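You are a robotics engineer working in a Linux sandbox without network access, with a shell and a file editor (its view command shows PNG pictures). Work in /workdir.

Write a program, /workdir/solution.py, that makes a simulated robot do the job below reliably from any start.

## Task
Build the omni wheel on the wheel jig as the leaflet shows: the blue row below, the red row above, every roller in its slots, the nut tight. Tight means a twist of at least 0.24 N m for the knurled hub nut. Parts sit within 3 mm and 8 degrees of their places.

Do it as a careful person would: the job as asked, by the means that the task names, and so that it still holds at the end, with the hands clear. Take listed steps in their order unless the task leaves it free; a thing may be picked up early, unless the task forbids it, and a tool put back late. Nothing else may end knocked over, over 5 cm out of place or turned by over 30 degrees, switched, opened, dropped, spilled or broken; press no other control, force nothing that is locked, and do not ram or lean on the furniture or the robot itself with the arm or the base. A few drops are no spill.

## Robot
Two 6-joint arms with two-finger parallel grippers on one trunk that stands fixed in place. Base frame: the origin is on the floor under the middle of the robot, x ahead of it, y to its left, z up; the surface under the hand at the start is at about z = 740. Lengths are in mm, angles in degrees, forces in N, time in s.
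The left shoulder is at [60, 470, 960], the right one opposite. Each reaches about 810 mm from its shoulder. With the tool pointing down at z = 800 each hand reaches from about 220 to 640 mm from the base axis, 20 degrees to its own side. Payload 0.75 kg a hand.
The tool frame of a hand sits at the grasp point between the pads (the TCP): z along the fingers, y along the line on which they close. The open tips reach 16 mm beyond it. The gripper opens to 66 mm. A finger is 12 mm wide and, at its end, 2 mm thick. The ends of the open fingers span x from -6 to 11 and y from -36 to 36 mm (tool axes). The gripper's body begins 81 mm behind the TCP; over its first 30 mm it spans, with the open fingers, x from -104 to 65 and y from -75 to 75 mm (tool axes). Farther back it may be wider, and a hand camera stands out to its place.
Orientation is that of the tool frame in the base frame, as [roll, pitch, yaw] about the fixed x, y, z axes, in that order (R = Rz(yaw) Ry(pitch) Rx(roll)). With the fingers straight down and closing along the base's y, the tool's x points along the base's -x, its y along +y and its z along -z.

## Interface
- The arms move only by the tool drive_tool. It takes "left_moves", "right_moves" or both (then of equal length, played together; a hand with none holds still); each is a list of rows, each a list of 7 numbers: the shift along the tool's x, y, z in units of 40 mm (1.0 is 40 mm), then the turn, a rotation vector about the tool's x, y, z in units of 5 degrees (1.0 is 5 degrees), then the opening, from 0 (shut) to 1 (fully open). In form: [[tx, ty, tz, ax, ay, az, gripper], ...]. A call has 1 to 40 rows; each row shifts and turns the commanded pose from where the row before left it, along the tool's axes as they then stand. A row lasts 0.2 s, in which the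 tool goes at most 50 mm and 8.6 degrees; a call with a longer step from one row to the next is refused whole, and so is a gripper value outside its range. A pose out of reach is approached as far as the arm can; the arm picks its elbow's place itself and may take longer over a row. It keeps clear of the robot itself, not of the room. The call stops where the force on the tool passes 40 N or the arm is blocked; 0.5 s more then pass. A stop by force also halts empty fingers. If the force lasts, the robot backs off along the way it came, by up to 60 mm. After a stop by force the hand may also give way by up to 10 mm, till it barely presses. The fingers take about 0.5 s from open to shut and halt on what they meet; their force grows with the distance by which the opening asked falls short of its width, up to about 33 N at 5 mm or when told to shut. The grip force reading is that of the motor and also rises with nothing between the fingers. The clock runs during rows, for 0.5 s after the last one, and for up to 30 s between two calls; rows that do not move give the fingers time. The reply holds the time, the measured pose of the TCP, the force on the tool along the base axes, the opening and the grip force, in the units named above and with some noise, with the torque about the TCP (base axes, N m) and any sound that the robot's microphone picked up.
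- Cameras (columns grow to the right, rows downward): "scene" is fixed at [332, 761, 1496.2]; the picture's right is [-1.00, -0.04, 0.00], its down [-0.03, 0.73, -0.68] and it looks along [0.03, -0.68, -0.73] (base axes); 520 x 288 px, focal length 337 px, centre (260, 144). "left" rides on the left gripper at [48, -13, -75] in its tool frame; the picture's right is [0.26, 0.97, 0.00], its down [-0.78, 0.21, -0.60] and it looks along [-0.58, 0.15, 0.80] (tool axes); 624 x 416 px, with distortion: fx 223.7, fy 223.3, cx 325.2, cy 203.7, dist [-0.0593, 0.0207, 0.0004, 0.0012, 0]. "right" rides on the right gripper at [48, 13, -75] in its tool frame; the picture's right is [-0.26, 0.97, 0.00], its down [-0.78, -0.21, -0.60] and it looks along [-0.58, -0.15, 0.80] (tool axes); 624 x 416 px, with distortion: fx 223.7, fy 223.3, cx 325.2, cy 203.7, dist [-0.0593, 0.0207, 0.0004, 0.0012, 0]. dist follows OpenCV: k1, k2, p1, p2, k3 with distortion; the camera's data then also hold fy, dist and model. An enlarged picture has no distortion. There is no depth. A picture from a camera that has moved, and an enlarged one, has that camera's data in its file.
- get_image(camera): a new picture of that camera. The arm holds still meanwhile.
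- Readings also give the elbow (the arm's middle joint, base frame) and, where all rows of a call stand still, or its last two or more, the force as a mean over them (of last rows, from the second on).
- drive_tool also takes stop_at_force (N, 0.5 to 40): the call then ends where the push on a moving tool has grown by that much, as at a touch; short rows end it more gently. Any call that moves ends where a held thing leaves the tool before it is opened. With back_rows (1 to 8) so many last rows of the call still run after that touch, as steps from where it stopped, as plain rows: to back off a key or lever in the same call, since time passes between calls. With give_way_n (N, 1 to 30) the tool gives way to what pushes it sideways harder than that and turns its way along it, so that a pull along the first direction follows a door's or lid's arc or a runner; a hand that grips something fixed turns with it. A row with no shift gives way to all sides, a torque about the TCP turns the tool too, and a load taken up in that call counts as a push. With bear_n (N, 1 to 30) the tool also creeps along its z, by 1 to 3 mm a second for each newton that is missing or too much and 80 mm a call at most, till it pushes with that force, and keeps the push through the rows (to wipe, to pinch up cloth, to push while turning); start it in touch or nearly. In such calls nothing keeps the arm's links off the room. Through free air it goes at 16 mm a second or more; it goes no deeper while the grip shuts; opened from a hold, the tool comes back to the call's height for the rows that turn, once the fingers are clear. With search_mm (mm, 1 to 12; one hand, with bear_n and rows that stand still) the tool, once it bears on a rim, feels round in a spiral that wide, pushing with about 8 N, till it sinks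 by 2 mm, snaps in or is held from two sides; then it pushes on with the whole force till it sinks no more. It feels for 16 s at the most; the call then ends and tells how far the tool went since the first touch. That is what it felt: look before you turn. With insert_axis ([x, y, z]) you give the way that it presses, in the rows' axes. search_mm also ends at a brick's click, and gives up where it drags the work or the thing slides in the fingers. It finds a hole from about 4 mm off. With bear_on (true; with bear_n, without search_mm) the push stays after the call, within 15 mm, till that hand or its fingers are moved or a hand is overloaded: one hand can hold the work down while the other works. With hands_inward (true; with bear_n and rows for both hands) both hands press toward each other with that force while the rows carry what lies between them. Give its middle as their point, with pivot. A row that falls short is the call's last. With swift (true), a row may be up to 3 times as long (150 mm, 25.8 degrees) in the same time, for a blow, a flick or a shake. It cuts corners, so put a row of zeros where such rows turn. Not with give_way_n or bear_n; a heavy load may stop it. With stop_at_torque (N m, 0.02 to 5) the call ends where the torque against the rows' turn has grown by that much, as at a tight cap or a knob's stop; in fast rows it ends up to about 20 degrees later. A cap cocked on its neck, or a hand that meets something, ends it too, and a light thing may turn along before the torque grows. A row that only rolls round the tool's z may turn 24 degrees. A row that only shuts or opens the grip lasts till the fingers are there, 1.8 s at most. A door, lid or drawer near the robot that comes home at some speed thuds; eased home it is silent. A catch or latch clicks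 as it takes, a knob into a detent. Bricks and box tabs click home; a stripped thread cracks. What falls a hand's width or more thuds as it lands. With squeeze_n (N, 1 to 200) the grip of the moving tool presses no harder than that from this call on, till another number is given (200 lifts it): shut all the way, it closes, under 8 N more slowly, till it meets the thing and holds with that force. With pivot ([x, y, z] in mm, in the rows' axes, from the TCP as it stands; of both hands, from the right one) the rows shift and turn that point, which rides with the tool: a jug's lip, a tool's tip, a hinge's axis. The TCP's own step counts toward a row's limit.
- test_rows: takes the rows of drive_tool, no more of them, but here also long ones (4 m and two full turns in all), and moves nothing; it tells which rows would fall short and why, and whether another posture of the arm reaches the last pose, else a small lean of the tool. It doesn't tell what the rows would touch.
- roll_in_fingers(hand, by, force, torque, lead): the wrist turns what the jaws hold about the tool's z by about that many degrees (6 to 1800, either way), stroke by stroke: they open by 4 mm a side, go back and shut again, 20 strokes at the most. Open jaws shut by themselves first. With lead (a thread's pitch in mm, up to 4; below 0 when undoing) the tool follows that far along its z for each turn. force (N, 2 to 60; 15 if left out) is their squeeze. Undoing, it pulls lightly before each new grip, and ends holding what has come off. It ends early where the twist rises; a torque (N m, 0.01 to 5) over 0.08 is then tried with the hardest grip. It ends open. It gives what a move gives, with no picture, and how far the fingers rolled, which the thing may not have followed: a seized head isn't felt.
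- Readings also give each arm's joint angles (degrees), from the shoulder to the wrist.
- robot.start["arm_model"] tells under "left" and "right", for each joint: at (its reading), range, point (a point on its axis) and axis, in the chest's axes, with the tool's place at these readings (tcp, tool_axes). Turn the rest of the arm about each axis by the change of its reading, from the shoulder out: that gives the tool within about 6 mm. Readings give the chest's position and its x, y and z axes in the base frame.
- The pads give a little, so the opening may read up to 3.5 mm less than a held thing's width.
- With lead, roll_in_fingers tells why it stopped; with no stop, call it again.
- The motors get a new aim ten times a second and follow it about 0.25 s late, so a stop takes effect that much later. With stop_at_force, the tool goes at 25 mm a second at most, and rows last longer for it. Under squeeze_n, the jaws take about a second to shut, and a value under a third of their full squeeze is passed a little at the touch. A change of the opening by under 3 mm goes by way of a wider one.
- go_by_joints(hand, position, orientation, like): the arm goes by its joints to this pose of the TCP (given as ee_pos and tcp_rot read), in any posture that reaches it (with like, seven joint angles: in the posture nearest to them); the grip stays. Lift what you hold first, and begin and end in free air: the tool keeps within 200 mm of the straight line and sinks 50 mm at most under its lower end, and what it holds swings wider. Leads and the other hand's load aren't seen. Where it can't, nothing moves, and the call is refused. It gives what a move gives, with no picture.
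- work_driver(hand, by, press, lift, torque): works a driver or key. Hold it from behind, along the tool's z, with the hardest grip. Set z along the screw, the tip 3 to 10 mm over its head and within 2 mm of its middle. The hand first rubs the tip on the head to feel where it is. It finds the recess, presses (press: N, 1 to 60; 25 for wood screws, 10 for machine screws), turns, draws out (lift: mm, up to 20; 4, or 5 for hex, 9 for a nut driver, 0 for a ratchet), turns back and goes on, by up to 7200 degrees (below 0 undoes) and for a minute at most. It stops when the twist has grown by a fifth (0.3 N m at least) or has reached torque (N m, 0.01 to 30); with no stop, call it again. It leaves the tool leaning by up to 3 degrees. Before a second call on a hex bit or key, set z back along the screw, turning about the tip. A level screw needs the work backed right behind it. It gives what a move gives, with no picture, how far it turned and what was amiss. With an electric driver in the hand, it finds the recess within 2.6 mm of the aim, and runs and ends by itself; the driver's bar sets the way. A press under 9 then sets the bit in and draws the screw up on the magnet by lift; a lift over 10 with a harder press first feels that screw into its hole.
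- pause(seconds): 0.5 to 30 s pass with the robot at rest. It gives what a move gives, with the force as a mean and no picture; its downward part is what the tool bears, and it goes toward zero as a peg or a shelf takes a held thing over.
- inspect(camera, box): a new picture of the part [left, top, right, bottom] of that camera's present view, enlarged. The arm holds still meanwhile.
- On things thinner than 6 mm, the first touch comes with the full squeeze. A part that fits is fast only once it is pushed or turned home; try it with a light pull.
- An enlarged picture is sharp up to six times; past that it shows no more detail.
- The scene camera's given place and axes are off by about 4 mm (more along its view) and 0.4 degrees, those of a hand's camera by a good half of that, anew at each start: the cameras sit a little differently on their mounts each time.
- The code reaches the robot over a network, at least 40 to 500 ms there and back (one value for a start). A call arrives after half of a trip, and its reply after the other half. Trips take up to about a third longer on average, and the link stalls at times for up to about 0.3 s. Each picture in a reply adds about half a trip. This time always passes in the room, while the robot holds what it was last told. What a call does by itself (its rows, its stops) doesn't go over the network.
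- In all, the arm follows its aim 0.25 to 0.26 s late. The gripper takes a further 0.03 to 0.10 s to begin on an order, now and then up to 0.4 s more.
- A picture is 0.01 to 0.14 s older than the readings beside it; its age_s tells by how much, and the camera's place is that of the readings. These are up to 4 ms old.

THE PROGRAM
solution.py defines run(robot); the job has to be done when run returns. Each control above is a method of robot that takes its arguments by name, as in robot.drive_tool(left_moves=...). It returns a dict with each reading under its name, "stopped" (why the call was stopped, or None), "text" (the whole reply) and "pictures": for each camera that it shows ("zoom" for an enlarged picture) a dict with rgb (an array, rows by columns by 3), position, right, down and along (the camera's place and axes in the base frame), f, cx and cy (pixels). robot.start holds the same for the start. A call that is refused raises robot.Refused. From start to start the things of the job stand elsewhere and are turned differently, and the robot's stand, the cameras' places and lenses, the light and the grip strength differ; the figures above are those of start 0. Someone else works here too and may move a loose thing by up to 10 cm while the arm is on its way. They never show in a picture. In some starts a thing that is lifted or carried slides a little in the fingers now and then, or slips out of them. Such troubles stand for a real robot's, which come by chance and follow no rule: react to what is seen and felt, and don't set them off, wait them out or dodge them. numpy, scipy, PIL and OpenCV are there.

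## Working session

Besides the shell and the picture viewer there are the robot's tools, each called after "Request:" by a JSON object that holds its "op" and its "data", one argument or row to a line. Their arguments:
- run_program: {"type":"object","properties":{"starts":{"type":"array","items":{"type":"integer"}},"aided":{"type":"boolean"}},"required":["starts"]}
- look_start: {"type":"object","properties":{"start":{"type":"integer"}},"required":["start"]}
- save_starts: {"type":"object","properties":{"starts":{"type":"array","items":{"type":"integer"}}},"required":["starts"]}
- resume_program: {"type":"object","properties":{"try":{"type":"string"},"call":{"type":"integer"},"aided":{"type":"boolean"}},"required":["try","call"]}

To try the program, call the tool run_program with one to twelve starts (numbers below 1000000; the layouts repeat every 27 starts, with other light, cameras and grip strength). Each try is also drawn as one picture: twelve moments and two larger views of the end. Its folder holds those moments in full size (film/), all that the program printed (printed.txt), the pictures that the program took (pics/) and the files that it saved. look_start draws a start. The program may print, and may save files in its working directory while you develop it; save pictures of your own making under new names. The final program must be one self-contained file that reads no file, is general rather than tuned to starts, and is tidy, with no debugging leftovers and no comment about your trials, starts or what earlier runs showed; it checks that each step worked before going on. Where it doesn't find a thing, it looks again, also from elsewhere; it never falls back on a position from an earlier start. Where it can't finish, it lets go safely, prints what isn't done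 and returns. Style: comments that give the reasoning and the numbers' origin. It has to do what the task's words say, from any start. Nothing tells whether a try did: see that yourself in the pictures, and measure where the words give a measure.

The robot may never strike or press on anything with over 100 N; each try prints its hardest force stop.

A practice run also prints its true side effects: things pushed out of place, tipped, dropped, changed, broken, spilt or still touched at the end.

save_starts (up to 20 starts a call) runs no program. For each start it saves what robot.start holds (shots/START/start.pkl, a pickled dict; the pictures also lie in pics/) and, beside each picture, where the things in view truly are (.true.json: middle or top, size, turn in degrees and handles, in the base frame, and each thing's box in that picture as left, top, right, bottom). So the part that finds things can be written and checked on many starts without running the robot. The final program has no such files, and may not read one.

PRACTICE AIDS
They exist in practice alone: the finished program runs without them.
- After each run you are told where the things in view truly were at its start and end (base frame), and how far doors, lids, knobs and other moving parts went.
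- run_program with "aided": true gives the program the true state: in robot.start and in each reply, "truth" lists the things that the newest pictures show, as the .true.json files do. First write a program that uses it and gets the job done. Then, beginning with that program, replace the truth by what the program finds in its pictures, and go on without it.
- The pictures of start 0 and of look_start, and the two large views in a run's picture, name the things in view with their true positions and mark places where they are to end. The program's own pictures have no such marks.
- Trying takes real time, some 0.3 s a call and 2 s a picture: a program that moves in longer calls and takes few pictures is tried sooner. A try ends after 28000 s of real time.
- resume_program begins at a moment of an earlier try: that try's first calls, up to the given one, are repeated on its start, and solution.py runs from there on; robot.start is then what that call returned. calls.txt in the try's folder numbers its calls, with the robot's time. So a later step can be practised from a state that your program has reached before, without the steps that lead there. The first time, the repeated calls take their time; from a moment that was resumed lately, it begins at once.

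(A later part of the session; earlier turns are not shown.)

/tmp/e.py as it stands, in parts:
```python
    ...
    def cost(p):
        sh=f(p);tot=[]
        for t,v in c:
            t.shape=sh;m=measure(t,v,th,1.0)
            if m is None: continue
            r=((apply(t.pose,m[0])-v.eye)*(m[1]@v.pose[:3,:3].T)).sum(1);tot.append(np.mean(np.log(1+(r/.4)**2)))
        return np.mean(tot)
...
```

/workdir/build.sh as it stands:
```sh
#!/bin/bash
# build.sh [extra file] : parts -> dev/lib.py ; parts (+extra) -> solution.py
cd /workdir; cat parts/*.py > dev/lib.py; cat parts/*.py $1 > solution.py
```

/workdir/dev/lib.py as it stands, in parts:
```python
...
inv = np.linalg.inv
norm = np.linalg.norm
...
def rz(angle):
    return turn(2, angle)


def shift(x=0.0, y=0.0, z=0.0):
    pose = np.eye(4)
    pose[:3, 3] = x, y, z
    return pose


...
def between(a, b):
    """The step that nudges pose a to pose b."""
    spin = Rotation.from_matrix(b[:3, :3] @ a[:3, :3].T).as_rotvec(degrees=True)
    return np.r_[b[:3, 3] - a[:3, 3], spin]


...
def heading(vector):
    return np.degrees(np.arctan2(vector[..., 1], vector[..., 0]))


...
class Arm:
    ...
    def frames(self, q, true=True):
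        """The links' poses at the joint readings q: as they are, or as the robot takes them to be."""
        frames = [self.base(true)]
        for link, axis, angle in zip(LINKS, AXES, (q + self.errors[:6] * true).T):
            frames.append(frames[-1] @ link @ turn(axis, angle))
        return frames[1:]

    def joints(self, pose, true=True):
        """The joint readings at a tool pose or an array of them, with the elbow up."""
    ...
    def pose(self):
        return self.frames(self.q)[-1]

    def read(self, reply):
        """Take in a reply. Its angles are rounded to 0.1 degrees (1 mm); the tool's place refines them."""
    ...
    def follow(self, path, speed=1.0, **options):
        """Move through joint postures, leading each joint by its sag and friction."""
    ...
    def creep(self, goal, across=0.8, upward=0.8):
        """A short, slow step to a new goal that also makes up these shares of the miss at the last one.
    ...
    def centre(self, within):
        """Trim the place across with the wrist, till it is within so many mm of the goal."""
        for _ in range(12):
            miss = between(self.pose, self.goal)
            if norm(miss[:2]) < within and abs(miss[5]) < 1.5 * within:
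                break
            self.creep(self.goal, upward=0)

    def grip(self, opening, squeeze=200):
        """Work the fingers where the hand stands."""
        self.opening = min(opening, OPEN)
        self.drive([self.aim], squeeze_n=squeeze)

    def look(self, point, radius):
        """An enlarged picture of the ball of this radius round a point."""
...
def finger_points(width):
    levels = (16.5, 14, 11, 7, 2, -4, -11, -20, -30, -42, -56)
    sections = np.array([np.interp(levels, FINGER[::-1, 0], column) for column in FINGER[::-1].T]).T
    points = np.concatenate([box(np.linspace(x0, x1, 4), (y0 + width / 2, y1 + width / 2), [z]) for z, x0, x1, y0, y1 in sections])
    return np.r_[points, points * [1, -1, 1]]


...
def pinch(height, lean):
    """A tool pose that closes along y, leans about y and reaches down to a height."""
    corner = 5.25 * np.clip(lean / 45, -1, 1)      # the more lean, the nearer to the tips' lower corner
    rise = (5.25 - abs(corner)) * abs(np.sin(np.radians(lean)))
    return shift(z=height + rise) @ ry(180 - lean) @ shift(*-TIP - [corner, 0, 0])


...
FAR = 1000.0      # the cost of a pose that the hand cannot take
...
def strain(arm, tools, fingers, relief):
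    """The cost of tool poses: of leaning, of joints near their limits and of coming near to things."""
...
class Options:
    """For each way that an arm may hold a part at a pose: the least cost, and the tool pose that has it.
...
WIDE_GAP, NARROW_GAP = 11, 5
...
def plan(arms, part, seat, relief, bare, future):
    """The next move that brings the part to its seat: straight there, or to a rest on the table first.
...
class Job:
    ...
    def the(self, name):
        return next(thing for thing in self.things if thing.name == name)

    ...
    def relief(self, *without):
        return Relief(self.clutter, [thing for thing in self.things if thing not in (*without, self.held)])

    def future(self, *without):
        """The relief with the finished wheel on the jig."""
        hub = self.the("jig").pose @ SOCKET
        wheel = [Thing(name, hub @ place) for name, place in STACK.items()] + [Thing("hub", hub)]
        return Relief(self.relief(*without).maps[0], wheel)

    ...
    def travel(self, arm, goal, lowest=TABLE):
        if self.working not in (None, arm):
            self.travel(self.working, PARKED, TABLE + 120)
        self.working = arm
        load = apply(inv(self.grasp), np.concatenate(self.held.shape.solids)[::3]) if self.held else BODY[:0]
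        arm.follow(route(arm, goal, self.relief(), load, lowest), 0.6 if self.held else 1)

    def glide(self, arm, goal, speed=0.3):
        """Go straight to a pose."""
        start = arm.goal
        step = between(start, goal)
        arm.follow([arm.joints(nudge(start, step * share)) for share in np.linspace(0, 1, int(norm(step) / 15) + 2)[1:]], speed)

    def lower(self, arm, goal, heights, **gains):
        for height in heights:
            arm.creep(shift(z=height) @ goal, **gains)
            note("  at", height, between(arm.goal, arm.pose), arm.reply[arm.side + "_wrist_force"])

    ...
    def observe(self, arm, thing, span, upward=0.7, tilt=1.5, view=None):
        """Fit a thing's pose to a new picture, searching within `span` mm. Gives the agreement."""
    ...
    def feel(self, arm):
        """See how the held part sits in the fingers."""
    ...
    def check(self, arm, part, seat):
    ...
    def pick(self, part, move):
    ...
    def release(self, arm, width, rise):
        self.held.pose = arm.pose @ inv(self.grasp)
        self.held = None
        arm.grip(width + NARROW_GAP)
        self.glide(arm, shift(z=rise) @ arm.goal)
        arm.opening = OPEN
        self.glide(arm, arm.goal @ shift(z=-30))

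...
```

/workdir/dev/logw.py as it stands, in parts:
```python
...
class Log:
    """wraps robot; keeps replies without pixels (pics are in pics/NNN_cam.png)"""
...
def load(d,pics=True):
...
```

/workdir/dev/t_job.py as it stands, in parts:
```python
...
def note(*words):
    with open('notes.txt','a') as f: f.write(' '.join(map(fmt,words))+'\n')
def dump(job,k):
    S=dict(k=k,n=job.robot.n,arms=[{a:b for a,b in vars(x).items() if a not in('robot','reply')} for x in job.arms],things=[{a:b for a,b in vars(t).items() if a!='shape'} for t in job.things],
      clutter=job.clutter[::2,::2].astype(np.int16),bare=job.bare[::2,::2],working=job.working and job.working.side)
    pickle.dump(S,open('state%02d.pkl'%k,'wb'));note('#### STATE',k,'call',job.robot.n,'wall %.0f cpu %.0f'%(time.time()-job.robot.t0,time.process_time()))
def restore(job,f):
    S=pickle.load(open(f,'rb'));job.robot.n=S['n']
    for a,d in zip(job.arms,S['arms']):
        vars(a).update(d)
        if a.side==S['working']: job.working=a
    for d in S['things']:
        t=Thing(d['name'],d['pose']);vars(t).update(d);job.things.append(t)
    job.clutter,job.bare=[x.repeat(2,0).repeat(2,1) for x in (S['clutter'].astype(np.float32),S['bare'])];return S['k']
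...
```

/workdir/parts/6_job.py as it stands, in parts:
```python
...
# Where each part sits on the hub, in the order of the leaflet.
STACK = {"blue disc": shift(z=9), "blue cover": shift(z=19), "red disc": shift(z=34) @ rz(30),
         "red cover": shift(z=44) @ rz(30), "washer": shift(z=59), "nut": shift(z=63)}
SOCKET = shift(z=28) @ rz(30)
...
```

```bash
cd /workdir && cat runs/017_start0/out.txt | head -80; cat dev/t_body.py; cat dev/show.py; cat dev/off.py; cat dev/cfg.json; grep "STATE" runs/016_start0/notes.txt | tail -4;  grep "STATE" runs/016_start4/notes.txt | tail -4; df -h /workdir | tail -1
```

```text
380 760 0 0 [-61.0, 28.0, 114.0, 0.0, 38.0, 0.0] wrist [244.0, 138.0, 960.0] tcp [244.0, 138.0, 760.0] robot's body
380 760 0 90 [-65.0, 28.0, 114.0, 0.0, 38.0, 90.0] wrist [221.0, 126.0, 960.0] tcp [221.0, 126.0, 760.0] robot's body
380 760 0 -90 [-64.0, 28.0, 114.0, 0.0, 38.0, -90.0] wrist [227.0, 128.0, 960.0] tcp [227.0, 128.0, 760.0] robot's body
380 760 40 0 [-66.0, 36.0, 113.0, -180.0, 9.0, 180.0] wrist [215.0, 123.0, 913.0] tcp [267.0, 5.0, 760.0] robot's body
380 760 40 90 [-61.0, 36.0, 113.0, -180.0, 9.0, -90.0] wrist [244.0, 138.0, 913.0] tcp [307.0, 25.0, 760.0] robot's body
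380 760 40 -90 [-68.0, 36.0, 113.0, -180.0, 9.0, 90.0] wrist [202.0, 118.0, 913.0] tcp [251.0, -2.0, 760.0] robot's body
380 880 0 0 free
440 760 0 0 [-65.0, 36.0, 98.0, 0.0, 46.0, -0.0] wrist [246.0, 71.0, 960.0] tcp [246.0, 71.0, 760.0] robot's body
440 760 0 90 [-69.0, 36.0, 98.0, 0.0, 46.0, 90.0] wrist [218.0, 59.0, 960.0] tcp [218.0, 59.0, 760.0] robot's body
440 760 0 -90 [-68.0, 36.0, 98.0, 0.0, 46.0, -90.0] wrist [225.0, 62.0, 960.0] tcp [225.0, 62.0, 760.0] robot's body
440 760 40 0 [-68.0, 42.0, 97.0, -0.0, 0.0, 0.0] wrist [225.0, 62.0, 913.0] tcp [273.0, -57.0, 760.0] robot's body
440 760 40 90 [-64.0, 42.0, 97.0, -0.0, 0.0, 90.0] wrist [253.0, 74.0, 913.0] tcp [309.0, -41.0, 760.0] robot's body
440 760 40 -90 [-71.0, 42.0, 97.0, -0.0, 0.0, -90.0] wrist [203.0, 54.0, 913.0] tcp [245.0, -68.0, 760.0] robot's body
440 880 0 0 free
500 760 0 0 [-68.0, 45.0, 80.0, 0.0, 55.0, 0.0] wrist [247.0, 6.0, 960.0] tcp [247.0, 6.0, 760.0] robot's body
500 760 0 90 [-72.0, 45.0, 80.0, 0.0, 55.0, 90.0] wrist [215.0, -6.0, 960.0] tcp [215.0, -6.0, 760.0] robot's body
500 760 0 -90 [-71.0, 45.0, 80.0, 0.0, 55.0, -90.0] wrist [223.0, -3.0, 960.0] tcp [223.0, -3.0, 760.0] robot's body
500 760 40 0 [-71.0, 51.0, 79.0, -0.0, 10.0, 0.0] wrist [223.0, -3.0, 913.0] tcp [265.0, -124.0, 760.0] robot's body
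500 760 40 90 [-67.0, 51.0, 79.0, -0.0, 10.0, 90.0] wrist [255.0, 10.0, 913.0] tcp [306.0, -109.0, 760.0] robot's body
500 760 40 -90 [-73.0, 51.0, 79.0, -0.0, 10.0, -90.0] wrist [206.0, -8.0, 913.0] tcp [244.0, -131.0, 760.0] robot's body
500 880 0 0 free
550 760 0 0 [-70.0, 54.0, 61.0, 0.0, 65.0, -0.0] wrist [248.0, -47.0, 960.0] tcp [248.0, -47.0, 760.0] robot's body
550 760 0 90 [-74.0, 54.0, 61.0, 0.0, 65.0, 90.0] wrist [212.0, -59.0, 960.0] tcp [212.0, -59.0, 760.0] robot's body
550 760 0 -90 [-73.0, 54.0, 61.0, 0.0, 65.0, -90.0] wrist [221.0, -56.0, 960.0] tcp [221.0, -56.0, 760.0] robot's body
550 760 40 0 [-73.0, 60.0, 60.0, 0.0, 21.0, -0.0] wrist [221.0, -56.0, 913.0] tcp [258.0, -179.0, 760.0] robot's body
550 760 40 90 [-69.0, 60.0, 60.0, 0.0, 21.0, 90.0] wrist [257.0, -44.0, 913.0] tcp [303.0, -163.0, 760.0] robot's body
550 760 40 -90 [-74.0, 60.0, 60.0, 0.0, 21.0, -90.0] wrist [212.0, -59.0, 913.0] tcp [247.0, -182.0, 760.0] robot's body
550 880 0 0 free
590 760 0 0 [-72.0, 66.0, 38.0, 0.0, 77.0, -0.0] wrist [242.0, -91.0, 960.0] tcp [242.0, -91.0, 760.0] robot's body
590 760 0 90 [-75.0, 66.0, 38.0, 0.0, 77.0, 90.0] wrist [213.0, -100.0, 960.0] tcp [213.0, -100.0, 760.0] robot's body
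590 760 0 -90 [-74.0, 66.0, 38.0, 0.0, 77.0, -90.0] wrist [223.0, -97.0, 960.0] tcp [223.0, -97.0, 760.0] robot's body
590 760 40 0 [-45.0, 71.0, 36.0, 0.0, 33.0, -0.0] wrist [477.0, 53.0, 913.0] tcp [568.0, -38.0, 760.0] he shoulder)
590 760 40 90 [-58.0, 71.0, 36.0, 0.0, 33.0, 90.0] wrist [373.0, -30.0, 913.0] tcp [441.0, -139.0, 760.0] he shoulder)
590 760 40 -90 [-58.0, 71.0, 36.0, 0.0, 33.0, -90.0] wrist [373.0, -30.0, 913.0] tcp [441.0, -139.0, 760.0] he shoulder)
590 880 0 0 free
def run(robot):
    a=Arm(robot,'left');a.start_at(PARKED);Arm(robot,'right').start_at(PARKED);out=[]
    a.start_at(np.array([-45,20,90,0,70,0.]))
    def test(Q):
        C=a.command;rows=[]
        for q in Q:
            T=a.frames(q,False)[-1];rows.append((between(np.eye(4),inv(C)@T)/[40,40,40,5,5,5]).tolist()+[1]);C=T
        t=robot.test_rows(left_moves=rows)['text']
        import re;m=re.search(r'row (\d+): ([^;]*)',t)
        if not m: return 'free'
        q=Q[int(m[1])-1];F=a.frames(q,False)
        return '%s wrist %s tcp %s %s'%(q.round().tolist(),F[4][:3,3].round().tolist(),F[5][:3,3].round().tolist(),m[2][-12:])
    for r in (380,440,500,550,590):
        for z,lean,sway,roll in ((760,0,0,0),(760,0,0,90),(760,0,0,-90),(760,40,0,0),(760,40,0,90),(760,40,0,-90),(880,0,0,0)):
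            T=shift(*a.shoulder[:2],0)@rz(-45)@shift(r+200*np.sin(np.radians(lean)),0,z)@ry(180-lean)@rz(roll);q=a.joints(T)
            out.append('%d %d %d %d '%(r,z,lean,roll)+test(list(np.linspace(a.aim,q,6)[1:])+[q-[k,0,0,0,0,0] for k in [5,10]+list(range(13,45))]))
    open('out.txt','w').write('\n'.join(out))
import sys;sys.path.insert(0,'/workdir/dev')
from off import *
# show.py cols scale run[:offset] call[xK] ... (xK: the K last pictures up to that call); several runs allowed
ims=[]
for w in sys.argv[3:]:
    if 'start' in w:
        d,_,o=w.partition(':');o=int(o or 0);L=load('/workdir/runs/'+d,[-1]);Z=[i for i,x in enumerate(L) if x[0]=='inspect'];continue
    n,_,k=w.partition('x')
    for i in [i for i in Z if i+o<=int(n)][-int(k or 1):]:
        im=cv2.imread(L[i][2]['pictures']['zoom']['file'])[...,::-1].copy();cv2.putText(im,str(i+o),(5,30),0,1,(0,255,0),2);ims.append(im)
save('/tmp/m1.png',tile(ims,int(sys.argv[1]),float(sys.argv[2])))
import sys,pickle,time,json,glob;sys.path.insert(0,'/workdir/dev')
import lib
from lib import *
from logw import *
np.set_printoptions(precision=2,suppress=True,linewidth=200)
def replay(d,pics=True):
    L=load(d,pics);arms={s:Arm(Fake(L[0][2]),s) for s in('left','right')};views=[]
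    for a in arms.values(): a.know_camera(L[0][2])
    for i,(n,kw,r) in enumerate(L):
        if n=='inspect' and kw['camera'] in arms:
            if 'rgb' in r['pictures']['zoom']:
                v=View(arms[kw['camera']],r['pictures']['zoom']);v.n=i;v.truth=r.get('truth');views.append(v)
        elif n=='get_image' and kw['camera'] in arms: arms[kw['camera']].know_camera(r if 'left_ee_pos' in r else dict(L[i+1][2],pictures=r['pictures']))
        elif 'left_ee_pos' in r:
            for a in arms.values(): a.read(r)
    return list(arms.values()),views,L
def truth(s):
    D={}
    for f in glob.glob(f'/workdir/shots/{s%27}/pics/*.true.json'):
        for t in json.load(open(f))['things']: D[(t['name'],tuple(t['centre']))]=t
    return list(D.values())
def save(name,im): cv2.imwrite(name,np.ascontiguousarray(im[...,::-1]))
def tile(ims,cols,sc=1):
    h=max(i.shape[0] for i in ims);w=max(i.shape[1] for i in ims);M=np.zeros((h*((len(ims)+cols-1)//cols),w*cols,3),np.uint8)
    for k,i in enumerate(ims): M[k//cols*h:k//cols*h+i.shape[0],k%cols*w:k%cols*w+i.shape[1]]=i
    return cv2.resize(M,None,fx=sc,fy=sc,interpolation=cv2.INTER_AREA)
def mosaic(views,z=748,step=1.5):
    g=level_grid(BENCH,z,step);S=[]
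    for v in views:
        im,ok=v.from_above(g);im=im.astype(np.float32);im[~ok]=np.nan;S.append(im)
    import warnings;warnings.simplefilter('ignore')
    return np.nan_to_num(np.nanmedian(S,0)).astype(np.uint8)[::-1]
def draw(view,things,others=(),n=260,up=1):
    im=cv2.resize(view.rgb,None,fx=up,fy=up,interpolation=cv2.INTER_CUBIC)
    for t in things:
        P,N=visible_edges(t,view,others,n);o=[1]*len(P)
        for (u,v),oo in zip((view.pixels(P)+.5)*up-.5,o):
            if 0<=u<im.shape[1]-1 and 0<=v<im.shape[0]-1: im[int(round(v)),int(round(u))]=(0,255,0) if oo else (255,0,255)
    return im
def crop(view,thing,things=None,size=400,margin=1.15,n=260,others=()):
    import copy
    c=view.pixels(thing.middle);C=view.pixels(apply(thing.pose,np.concatenate(thing.shape.solids)));c=(C.min(0)+C.max(0))/2;r=np.abs(C-c).max()*margin;k=size/2/r
    M=np.array([[k,0,size/2-k*c[0]],[0,k,size/2-k*c[1]]]);v=copy.copy(view)
    v.rgb=cv2.warpAffine(view.rgb,M,(size,size),flags=cv2.INTER_CUBIC);v.free=cv2.warpAffine(view.free,M,(size,size));v.f=view.f*k;v.centre=view.centre*k+M[:,2]
    return draw(v,[thing] if things is None else things,others,n)
def scene(s,run='014'):
    arms,views,L=replay(f'/workdir/runs/{run}_start{s}');views=views[:48];E,T=pickle.load(open(f'/workdir/dev/found{s}.pkl','rb'))
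    for a,e in zip(arms,E): a.errors=e
    for v in views: v.update()
    return arms,views,[Thing(n,p) for n,p in T]
def aims(d):
    """per drive call: n, side, aim, q, time, rows"""
    L=load(d,False);A={s:Arm(Fake(L[0][2]),s) for s in('left','right')};out=[]
    for i,(n,kw,r) in enumerate(L):
        if n=='go_by_joints':
            a=A[kw['hand']];a.command=shift(*kw['position']);a.command[:3,:3]=Rotation.from_euler('xyz',kw['orientation'],degrees=True).as_matrix()
        if n=='drive_tool' and 'time' in r:
            s='left' if 'left_moves' in kw else 'right';a=A[s];a.read(r)
            if a.command is None: continue
            for row in kw[s+'_moves']: a.command=a.command@nudge(np.eye(4),np.array(row[:6])*[40,40,40,5,5,5])
            out.append((i,s,a.joints(a.command,False),a.q,r['time'],len(kw[s+'_moves']),a.jacobian(a.q),r))
            if r['stopped']: a.command=a.pose
    return out
{"last":18}
#### STATE 16 call 969
#### STATE 17 call 1022
#### STATE 18 call 1072
#### STATE 19 call 1113
#### STATE 16 call 874
#### STATE 17 call 916
#### STATE 18 call 961
#### STATE 19 call 1002
/dev/vda        252G  2.7G   79G   4% /
```

View /workdir/start0/pics/000_scene.png

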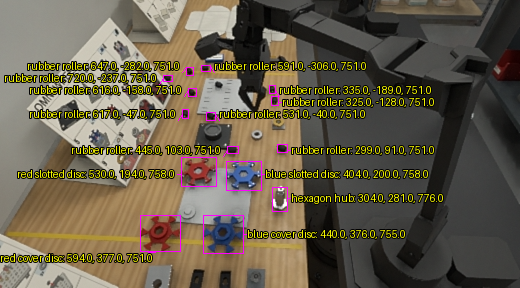

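```bash
cd /workdir && export OMP_NUM_THREADS=1; sed -n '/STATE 17/,$p' runs/016_start4/notes.txt | cut -c1-150; sed -n '/STATE 18/,$p' runs/016_start0/notes.txt | cut -c1-150; rm -f /tmp/m1.png; python dev/show.py 3 0.6 016_start4 1002x3 016_start0 1113x3; tail -3 runs/016_start4/calls.txt | cut -c1-200
```

```text
#### STATE 17 call 916
== plan 916 red cover [595.1 263.8 754.3] left 4.98 38 True [26.0 33.2]
saw 921 red cover [0.1 -0.0 0.3 0.2 -0.0 -0.2] 0.70
saw 923 red cover [-0.2 0.4 0.1 -0.2 0.1 -0.0] 0.56
  at 15.62 [1.9 -2.9 3.3 0.1 -0.1 -0.0] [-1.1 -1.5 2.4]
  at 10 [0.8 -0.6 1.8 0.3 0.2 0.1] [-3.8 2.1 3.2]
  at 5 [0.5 -0.5 1.1 0.3 0.3 -0.1] [-3.6 1.4 2.7]
  at 2 [1.0 -0.9 1.4 0.2 0.2 -0.2] [1.9 -0.2 3.3]
  at 0 [0.2 -0.6 0.3 0.3 0.5 -0.3] [0.9 -1.6 4.6]
closing [0.2 -0.6 0.3 0.3 0.5 -0.3]
closed [0.2 0.6 -1.4 0.5 0.3 0.3] 36.60 17.90
in hand 937 [-1.1 0.0 0.1 -0.6 0.2 0.3] 0.54 [10.0 0.0 22.1] 36.50
goal cost 7.12
in hand 941 [-0.0 -0.0 0.1 0.2 -0.2 0.0] 0.50 [10.0 0.0 22.1] 36.50
  at 40.00 [0.3 0.3 -2.2 0.2 0.4 -0.0] [-4.6 6.1 1.2]
  at 35.00 [0.3 0.1 1.9 0.2 0.4 -0.1] [1.7 -1.3 3.0]
  at 32.00 [0.2 -0.1 0.8 0.2 0.4 -0.1] [1.3 -1.3 2.8]
  at 25.00 [-0.9 1.1 -4.3 0.4 1.1 0.5] [-8.8 11.0 0.3]
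  at 19.00 [-0.8 -0.1 0.2 0.2 0.7 0.2] [-5.6 7.1 1.7]
  at 13.00 [-0.5 -0.4 -0.1 0.3 0.8 0.2] [-5.8 7.0 1.3]
  at 6.50 [1.2 -0.8 4.2 -0.0 0.2 -0.0] [1.4 -1.5 5.8]
  at 0.00 [1.3 -1.2 6.8 -0.3 -0.0 -0.1] [1.5 -1.2 5.4]
releasing [1.3 -1.2 6.8 -0.3 -0.0 -0.1]
check 961 jig [512.3 -51.6 739.1] hub [-0.2 -1.4 0.8 1.2 1.5 -58.8]
    red cover [0.2 0.3 1.2 0.6 0.0 -61.8] 0.69
#### STATE 18 call 961
== plan 961 washer [337.3 -40.0 756.0] right 4.52 36 True [14.5 14.5]
saw 966 washer [0.0 -0.1 0.1 0.1 0.1 -0.0] 0.84
saw 968 washer [0.1 0.3 -0.1 -0.1 0.6 -0.0] 0.77
  at 13.31 [1.2 2.7 2.9 -0.6 -0.6 -0.1] [-3.6 -6.8 2.9]
  at 10 [-0.1 -1.2 0.7 -1.8 0.1 0.1] [-4.1 -6.9 2.8]
  at 5 [0.9 1.6 1.7 -1.0 -0.1 -0.2] [-3.1 -3.8 2.6]
  at 2 [1.4 1.1 1.4 -1.1 -0.2 -0.4] [-1.1 -0.6 2.9]
  at 0 [0.2 0.3 0.4 -1.4 0.1 0.1] [-1.8 -2.1 3.5]
closing [0.2 0.3 0.4 -1.4 0.1 0.1]
closed [0.0 0.1 -1.3 -1.5 0.1 0.1] 34.40 17.70
in hand 978 [0.4 -0.7 -0.3 -0.9 3.0 -0.2] 0.77 [2.3 -0.7 13.3] 34.40
goal cost 8.80
in hand 983 [0.4 0.1 2.7 -0.1 2.4 -0.0] 0.66 [2.7 -0.6 16.0] 34.30
  at 21.50 [0.9 0.1 0.2 -0.4 -0.7 0.1] [-14.6 -13.1 -1.1]
  at 16.50 [1.1 0.8 3.0 -0.3 -0.7 0.1] [3.0 2.9 2.0]
  at 13.50 [-0.7 0.3 -1.8 -0.7 0.1 0.0] [-13.3 -12.7 -0.5]
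  at 7.50 [-0.3 0.7 0.7 -0.7 0.1 0.0] [-2.9 -3.2 2.4]
  at 3.75 [0.1 1.6 2.1 -0.5 -0.0 0.0] [1.2 0.3 4.4]
  at 0.00 [0.2 1.0 -0.1 -0.6 -0.2 0.0] [9.2 8.4 6.9]
releasing [0.2 1.0 -0.1 -0.6 -0.2 0.0]
check 1002 jig [512.1 -52.1 739.4] hub [-0.2 -0.6 0.8 0.5 0.4 -58.8]
    washer [0.9 0.3 1.0 0.7 0.0 -0.2] 0.84
#### STATE 19 call 1002
#### STATE 18 call 1072
== plan 1072 washer [311.9 -13.9 755.8] left 5.02 36 True [13.2 14.8]
saw 1075 washer [-0.2 0.4 -0.4 -0.1 0.0 -0.0] 0.81
saw 1077 washer [-0.2 0.1 -0.4 -0.2 0.6 0.0] 0.82
  at 13.75 [-1.2 -1.0 1.6 -0.1 0.2 -0.1] [0.3 1.5 2.0]
  at 10 [-0.7 -0.3 1.9 0.1 0.1 -0.1] [-1.4 2.6 3.4]
  at 5 [-0.5 0.3 -0.4 0.3 0.1 0.1] [-3.6 4.5 2.7]
  at 2 [-0.9 1.9 -1.1 0.8 0.2 -0.0] [-5.0 6.5 3.2]
  at 0 [1.4 -0.3 0.8 0.2 -0.5 0.2] [-2.4 1.9 3.5]
closing [-0.3 -0.3 0.1 0.2 -0.0 -0.0]
closed [-1.6 1.0 -1.2 0.5 0.4 -0.4] 35.20 17.00
in hand 1090 [0.2 0.7 0.1 -1.8 2.1 -0.5] 0.71 [2.0 0.7 13.9] 35.20
goal cost 7.83
in hand 1093 [-0.3 0.1 0.4 -0.6 -2.2 -0.1] 0.74 [1.7 0.8 14.3] 35.20
  at 21.50 [-2.0 0.1 -14.3 1.1 1.0 -0.1] [12.6 -11.2 0.3]
  at 16.50 [-1.6 0.2 -8.2 0.8 0.5 -0.1] [14.6 -13.7 -2.7]
  at 13.50 [-0.9 0.3 -2.9 0.8 0.2 -0.1] [13.0 -12.7 -3.4]
  at 7.50 [0.4 0.6 -1.0 0.4 -0.4 0.2] [14.7 -13.9 -0.7]
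  at 3.75 [0.9 0.2 3.1 0.3 -0.6 0.2] [6.8 -7.3 -0.1]
  at 0.00 [0.7 -0.6 6.7 0.2 -0.8 0.1] [9.1 -9.6 1.4]
releasing [0.7 -0.6 6.7 0.2 -0.8 0.1]
check 1113 jig [511.3 48.9 739.8] hub [0.1 0.6 0.5 2.2 2.1 123.2]
    washer [0.5 -0.1 1.3 -1.0 -0.8 48.8] 0.85
#### STATE 19 call 1113
1000 2244.6 s drive_tool
1001 2245.8 s pause
1002 2246.0 s inspect
```

View /tmp/m1.png

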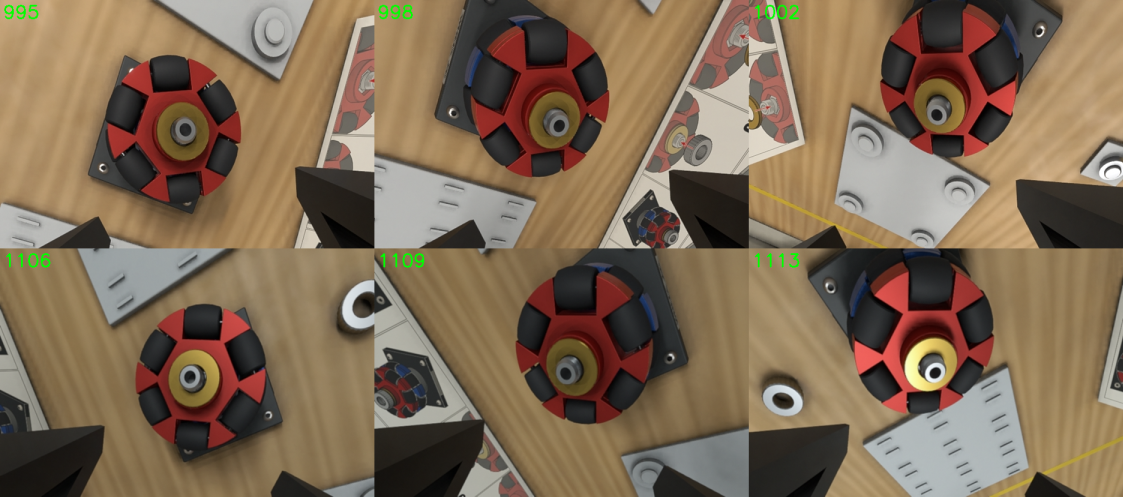

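```bash
cd /workdir && export OMP_NUM_THREADS=1
python - <<'E'
import re
p='parts/6_job.py';s=open(p).read()
s=s.replace('''{"blue disc": shift(z=9), "blue cover": shift(z=19), "red disc": shift(z=34) @ rz(30),
         "red cover": shift(z=44) @ rz(30), "washer": shift(z=59), "nut": shift(z=63)}''','''{"blue disc": shift(z=10), "blue cover": shift(z=20), "red disc": shift(z=35) @ rz(30),
         "red cover": shift(z=45) @ rz(30), "washer": shift(z=60), "nut": shift(z=64)}''')
open(p,'w').write(s)
E
cat > /tmp/j.py <<'E'
import sys;sys.path.insert(0,'/workdir/dev')
from off import *
for s in (0,1,2,3,4,5,8,14):
    E,T=pickle.load(open(f'/workdir/dev/found{s}.pkl','rb'))
    d={n:p[:3,3] for n,p in T}
    print(s,'jig',d['jig'].round(),[round(norm(d['jig'][:2]-[60,y])) for y in(470,-470)],'nut',d['nut'].round(),'hub',d['hub'].round(),'washer',d['washer'].round(), np.round(E[0][:6],1),np.round(E[1][:6],1))
L=load('/workdir/runs/016_start4',False)
print(L[1000][2]['text']);print(list(L[1000][2]))
import collections
print(collections.Counter(k for x in L for k in x[2] if not k.startswith(('left_','right_'))))
print([(i,x[2].get('sound')) for i,x in enumerate(L) if 'sound' in x[2]][:20])
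E
python /tmp/j.py
```

```text
0 jig [512.  50. 740.] [617, 689] nut [378.  40. 740.] hub [304. 283. 740.] washer [313. -13. 754.] [ 0.1 -0.2  0.2  1.1  0.3  2.6] [ 0.1  0.1 -0.5  0.6 -0.9 -2.9]
1 jig [511. 139. 740.] [559, 758] nut [346. 168. 740.] hub [289.   2. 740.] washer [347.  65. 754.] [ 0.8  0.3  0.1 -3.5 -1.   1.5] [-0.1 -0.2  0.4 -1.3  0.8 -3.1]
2 jig [511. 142. 740.] [557, 760] nut [301. -27. 741.] hub [374. 175. 740.] washer [332.  84. 754.] [ 0.6 -0.7 -0.1 -2.2 -0.   0.3] [-0.6 -0.2  0.3  0.9  0.3 -5.3]
3 jig [516.  43. 740.] [625, 686] nut [428.  78. 740.] hub [ 364. -136.  740.] washer [360.  51. 754.] [-0.6  0.8 -0.7  1.2 -1.1  0.6] [ 1.3  0.2 -0.2 -4.4 -0.5  4.7]
4 jig [512. -52. 740.] [691, 616] nut [ 333. -397.  740.] hub [362. 182. 740.] washer [337. -40. 754.] [ 0.3 -0.3  0.7  0.4 -0.  -1.3] [ 0.5 -0.3 -0.1 -0.1 -1.2  0.4]
5 jig [507. -50. 740.] [686, 614] nut [325.  81. 740.] hub [293. 149. 740.] washer [310.  12. 753.] [-0.6 -0.2 -0.   3.3  2.3 -1.7] [ 0.2  0.1  0.6  0.9 -0.9  0.3]
8 jig [570.  92. 740.] [635, 758] nut [ 462. -264.  740.] hub [473.  39. 740.] washer [389.  11. 753.] [-2.3  0.4 -0.9  5.2 -2.7 -2. ] [-0.9 -1.  -0.1  0.7 -0.2 -3. ]
14 jig [509. 194. 740.] [527, 801] nut [399. 136. 741.] hub [346. 224. 740.] washer [303. 146. 754.] [ 1.5  0.4  0.1 -4.2  0.6 -0.2] [-0.9 -0.7  0.6  2.9  0.4 -0.8]
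time: 2244.6
left_ee_pos: [313.1, 467.5, 1062.5]
left_tcp_rot: [-180.0, 0.1, 180.0]
left_wrist_force: [0.6, 0.4, -0.5]
left_ft_torque: [0.02, -0.01, 0.0]
left_gripper_width: 66.1
left_grip_force: 0.1
left_joint angles: [0.6, -20.1, 0.0, 110.1, 0.0, 89.9, 0.5]
left_elbow: [12.7, 472.5, 1264.1]
right_ee_pos: [495.3, -94.6, 964.4]
right_tcp_rot: [-159.7, 15.1, -47.2]
right_wrist_force: [10.0, 6.7, 2.8]
right_ft_torque: [-0.22, 0.13, 0.1]
right_gripper_width: 66.2
right_grip_force: 0.0
right_joint angles: [35.0, 32.7, 0.0, 64.1, 18.5, 65.5, -100.2]
right_elbow: [233.7, -347.9, 1182.8]
right joints allow a turn about the tool's z of: [270.0, -70.0]
chest position: [0.1, -0.2, 960.1]
chest axes: [[1.0, 0.0, 0.0], [0.0, 1.0, 0.0], [0.0, 0.0, 1.0]]
['stopped', 'text', 'time', 'left_ee_pos', 'left_tcp_rot', 'left_wrist_force', 'left_ft_torque', 'left_gripper_width', 'left_grip_force', 'left_joint angles', 'left_elbow', 'right_ee_pos', 'right_tcp_rot', 'right_wrist_force', 'right_ft_torque', 'right_gripper_width', 'right_grip_force', 'right_joint angles', 'right_elbow', "right joints allow a turn about the tool's z of", 'chest position', 'chest axes', 'truth', 'pictures']
Counter({'stopped': 1003, 'text': 1003, 'truth': 1003, 'pictures': 1003, 'time': 796, 'chest position': 796, 'chest axes': 796, "right joints allow a turn about the tool's z of": 551, "left joints allow a turn about the tool's z of": 155, '0.96 times; it has an f, cx and cy of its own': 27, '1.90 times; it has an f, cx and cy of its own': 24, '3.47 times; it has an f, cx and cy of its own': 8, '2.24 times; it has an f, cx and cy of its own': 6, '2.23 times; it has an f, cx and cy of its own': 6, '2.09 times; it has an f, cx and cy of its own': 6, '2.18 times; it has an f, cx and cy of its own': 5, '3.41 times; it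 has an f, cx and cy of its own': 5, '3.44 times; it has an f, cx and cy of its own': 4, '2.10 times; it has an f, cx and cy of its own': 4, '2.08 times; it has an f, cx and cy of its own': 4, '1.57 times; it has an f, cx and cy of its own': 4, '3.33 times; it has an f, cx and cy of its own': 4, '1.51 times; it has an f, cx and cy of its own': 4, '2.20 times; it has an f, cx and cy of its own': 3, '3.36 times; it has an f, cx and cy of its own': 3, '2.21 times; it has an f, cx and cy of its own': 3, 'taken': 2, '3.81 times; it has an f, cx and cy of its own': 2, '3.53 times; it has an f, cx and cy of its own': 2, '3.42 times; it has an f, cx and cy of its own': 2, '1.07 times; it has an f, cx and cy of its own': 2, '2.32 times; it has an f, cx and cy of its own': 2, '2.14 times; it has an f, cx and cy of its own': 2, '2.42 times; it has an f, cx and cy of its own': 2, '3.38 times; it has an f, cx and cy of its own': 2, '2.49 times; it has an f, cx and cy of its own': 2, '2.11 times; it has an f, cx and cy of its own': 2, '1.92 times; it has an f, cx and cy of its own': 2, '2.06 times; it has an f, cx and cy of its own': 2, 'arm_model': 1, '4.02 times; it has an f, cx and cy of its own': 1, '3.49 times; it has an f, cx and cy of its own': 1, '3.84 times; it has an f, cx and cy of its own': 1, '3.61 times; it has an f, cx and cy of its own': 1, '1.79 times; it has an f, cx and cy of its own': 1, '1.75 times; it has an f, cx and cy of its own': 1, '1.76 times; it has an f, cx and cy of its own': 1, '2.05 times; it has an f, cx and cy of its own': 1, '2.07 times; it has an f, cx and cy of its own': 1, '1.83 times; it has an f, cx and cy of its own': 1, 'stopped in row 9 (right hand)': 1, '1.10 times; it has an f, cx and cy of its own': 1, '1.06 times; it has an f, cx and cy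 of its own': 1, '1.09 times; it has an f, cx and cy of its own': 1, '2.44 times; it has an f, cx and cy of its own': 1, '4.63 times; it has an f, cx and cy of its own': 1, '4.33 times; it has an f, cx and cy of its own': 1, '3.40 times; it has an f, cx and cy of its own': 1, '2.15 times; it has an f, cx and cy of its own': 1, '3.66 times; it has an f, cx and cy of its own': 1, '3.31 times; it has an f, cx and cy of its own': 1, '4.29 times; it has an f, cx and cy of its own': 1, '4.17 times; it has an f, cx and cy of its own': 1, '3.57 times; it has an f, cx and cy of its own': 1, '2.36 times; it has an f, cx and cy of its own': 1, '4.24 times; it has an f, cx and cy of its own': 1, '4.03 times; it has an f, cx and cy of its own': 1, '2.12 times; it has an f, cx and cy of its own': 1, '3.91 times; it has an f, cx and cy of its own': 1, '3.73 times; it has an f, cx and cy of its own': 1, '2.30 times; it has an f, cx and cy of its own': 1, '2.19 times; it has an f, cx and cy of its own': 1, '4.69 times; it has an f, cx and cy of its own': 1, '4.38 times; it has an f, cx and cy of its own': 1, '1.67 times; it has an f, cx and cy of its own': 1, '1.52 times; it has an f, cx and cy of its own': 1, '2.02 times; it has an f, cx and cy of its own': 1, '1.80 times; it has an f, cx and cy of its own': 1, '1.47 times; it has an f, cx and cy of its own': 1, '2.00 times; it has an f, cx and cy of its own': 1, '4.04 times; it has an f, cx and cy of its own': 1, '3.93 times; it has an f, cx and cy of its own': 1, '4.01 times; it has an f, cx and cy of its own': 1, '3.82 times; it has an f, cx and cy of its own': 1, '2.17 times; it has an f, cx and cy of its own': 1, '3.79 times; it has an f, cx and cy of its own': 1, '3.59 times; it has an f, cx and cy of its own': 1, '2.47 times; it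 has an f, cx and cy of its own': 1, '4.08 times; it has an f, cx and cy of its own': 1, '3.98 times; it has an f, cx and cy of its own': 1, '3.83 times; it has an f, cx and cy of its own': 1, '3.55 times; it has an f, cx and cy of its own': 1, '2.34 times; it has an f, cx and cy of its own': 1, '4.50 times; it has an f, cx and cy of its own': 1, '4.32 times; it has an f, cx and cy of its own': 1, '0.99 times; it has an f, cx and cy of its own': 1, '2.25 times; it has an f, cx and cy of its own': 1, '1.50 times; it has an f, cx and cy of its own': 1, '2.03 times; it has an f, cx and cy of its own': 1, '2.04 times; it has an f, cx and cy of its own': 1, '4.23 times; it has an f, cx and cy of its own': 1, '3.94 times; it has an f, cx and cy of its own': 1})
[]
```

```bash
cd /workdir && export OMP_NUM_THREADS=1
sed '/^def run(robot)/,$d' dev/t_job.py > dev/t_common.py
cat >> dev/t_common.py <<'E'
def restore_any(job,files):
    for a in job.arms: a.read(job.robot.start) if 'left_ee_pos' in job.robot.start else a.read(job.robot.pause(seconds=0.5))
    f=min(files,key=lambda f:sum(norm(d['q']-a.q) for d,a in zip(pickle.load(open(f,'rb'))['arms'],job.arms)))
    return restore(job,f)
E
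cat > dev/t_nut.py <<'E'
def sweep(arm,nut,relief):
    angles=np.arange(360,-121,-5);best=(FAR,None)
    for lean in range(-54,55,3):
        tools=nut@rz(angles)@pinch(4,lean);cost=strain(arm,tools,finger_points(44),relief);q=arm.joints(tools)
        cost[1:]+=FAR*(np.abs(np.diff(q,axis=0)).max(1)>30)
        for n in (9,13,17,21,25):
            c=np.lib.stride_tricks.sliding_window_view(cost,n).max(1)+100/n
            if c.min()<best[0]: best=(c.min(),inv(nut)@tools[c.argmin():c.argmin()+n],lean)
    note('sweep',best[0],len(best[1]),best[2]);return best[1]
def st(arm,tag,nut=None):
    r=arm.reply;T=np.array(r[arm.side+'_ft_torque'])
    note(tag,arm.robot.n,between(arm.goal,arm.pose),'z %.1f'%arm.pose[2,3],'F',r[arm.side+'_wrist_force'],'Tz %.2f t6 %.2f'%(T[2],T@arm.frames(arm.q,False)[-1][:3,2]),'lag6 %.1f'%(arm.aim[5]-arm.q[5]),'w',arm.width,r[arm.side+'_grip_force'],[l for l in r['text'].split('\n') if not l.startswith(('left','right','chest','time','truth'))])
def run(robot):
    job=Job(Log(robot))
    try:
        restore_any(job,['/workdir/runs/016_start%d/state19.pkl'%s for s in(0,4)])
        hub=job.the('hub');part=job.the('nut');hub.pose=hub.pose@shift(z=0)
        seat=hub.pose@shift(z=72)
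        move=plan(job.arms,part,seat,job.relief(part),job.bare,job.future(part));arm=move.arm
        note(arm.side,move.cost,move.target is seat)
        job.pick(part,move)
        job.grasp=rz(-heading(job.grasp[:,1]))@job.grasp
        tool=Options(arm,'nut',[(job.grasp,move.width,0)],seat,job.relief(),NARROW_GAP).tools[0];target=tool@inv(job.grasp)
        job.travel(arm,arm.joints(shift(z=45)@tool));job.glide(arm,shift(z=20)@tool);job.feel(arm)
        tool=target@job.grasp
        job.lower(arm,tool,(12,7,4));arm.centre(0.8);st(arm,'above');arm.look(target[:3,3],35)
        for h in (1,-2,-5,-8):
            arm.creep(shift(z=h)@tool,across=0.4,upward=0);st(arm,'down%d'%h)
        arm.look(target[:3,3],35);job.feel(arm)
        note('nut on hub',between(hub.pose,arm.pose@inv(job.grasp)))
        job.release(arm,move.width,25)
        part.mounted=True
        job.check(arm,part,seat)
        ways=sweep(arm,shift(*part.pose[:3,3]),job.relief(part))
        for rnd in range(2):
            tools=shift(*part.pose[:3,3])@ways
            job.travel(arm,arm.joints(shift(z=40)@tools[0]));job.glide(arm,shift(z=20)@tools[0]);job.observe(arm,part,2)
            arm.grip(46);job.lower(arm,tools[0],(12,6,2,0));arm.centre(0.8)
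            for k in range(3):
                arm.grip(0,10);st(arm,'shut')
                for a in range(1,len(tools),6):
                    arm.follow(arm.joints(shift(z=-1.5)@tools[a:a+6]),0.7);st(arm,' turn')
                arm.grip(48);st(arm,'open');arm.look(part.middle,35)
                arm.follow(arm.joints(np.r_[shift(z=2)@tools[::-1],tools[:1]]));st(arm,'back');arm.centre(1.0);st(arm,'centred')
            job.glide(arm,shift(z=30)@arm.goal);job.check(arm,part,seat)
        dump(job,20)
    except BaseException as e:
        note(traceback.format_exc());print(repr(e)[:300])
E
./build.sh "dev/t_common.py dev/t_nut.py"
```

```text
(no output)
```

Request:
{"op": "resume_program", "data": {
  "try": "016_start4",
  "call": 1002
}}

```text
start 4: the program ran to its end; ended at 2640 s after 159 calls; force stops 0; side effects: none; picture: runs/018_start4/film.png
truly, at the start (base frame, mm): hexagon hub middle [362.0, 180.0, 776.0], turned 96.0 degrees; blue slotted disc middle [446.0, 76.0, 758.0], turned -84.0 degrees; blue cover disc middle [414.0, 292.0, 748.0], turned 176.0 degrees; rubber roller middle [293.0, -204.0, 751.0], turned -134.0 degrees; rubber roller middle [586.0, -47.0, 751.0], turned 54.0 degrees; rubber roller middle [691.0, -399.0, 751.0], turned -91.0 degrees; rubber roller middle [572.0, -406.0, 751.0], turned -155.0 degrees; rubber roller middle [404.0, -240.0, 759.0], turned -71.0 degrees; rubber roller middle [406.0, -51.0, 751.0], turned 162.0 degrees; red slotted disc middle [572.0, 73.0, 758.0], turned -73.0 degrees; red cover disc middle [596.0, 260.0, 754.0], turned 161.0 degrees; rubber roller middle [473.0, -93.0, 761.0], turned -123.0 degrees; rubber roller middle [471.0, -156.0, 759.0], turned 148.0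 degrees; rubber roller middle [408.0, -4.0, 751.0], turned -91.0 degrees; rubber roller middle [658.0, -231.0, 751.0], turned 2.0 degrees; rubber roller middle [684.0, -342.0, 751.0], turned -26.0 degrees
truly, at the end (base frame, mm): hexagon hub middle [510.0, -55.0, 804.0], turned -32.0 degrees; blue slotted disc middle [510.0, -55.0, 783.0], turned -152.0 degrees; blue cover disc middle [510.0, -55.0, 795.0], turned 87.0 degrees; rubber roller middle [526.0, -90.0, 810.0], turned -63.0 degrees; rubber roller middle [471.0, -53.0, 810.0], turned 177.0 degrees; rubber roller middle [545.0, -37.0, 785.0], turned 27.0 degrees; rubber roller middle [476.0, -34.0, 785.0], turned -32.0 degrees; rubber roller middle [531.0, -23.0, 810.0], turned 57.0 degrees; red slotted disc middle [510.0, -55.0, 808.0], turned -63.0 degrees; red cover disc middle [510.0, -55.0, 820.0], turned 57.0 degrees; rubber roller middle [476.0, -73.0, 785.0], turned -152.0 degrees; rubber roller middle [489.0, -88.0, 810.0], turned 57.0 degrees; rubber roller middle [549.0, -57.0, 810.0], turned -3.0 degrees; rubber roller middle [509.0, -94.0, 785.0], turned 88.0 degrees; rubber roller middle [544.0, -75.0, 785.0], turned -32.0 degrees; rubber roller middle [493.0, -20.0, 810.0], turned 117.0 degrees
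```

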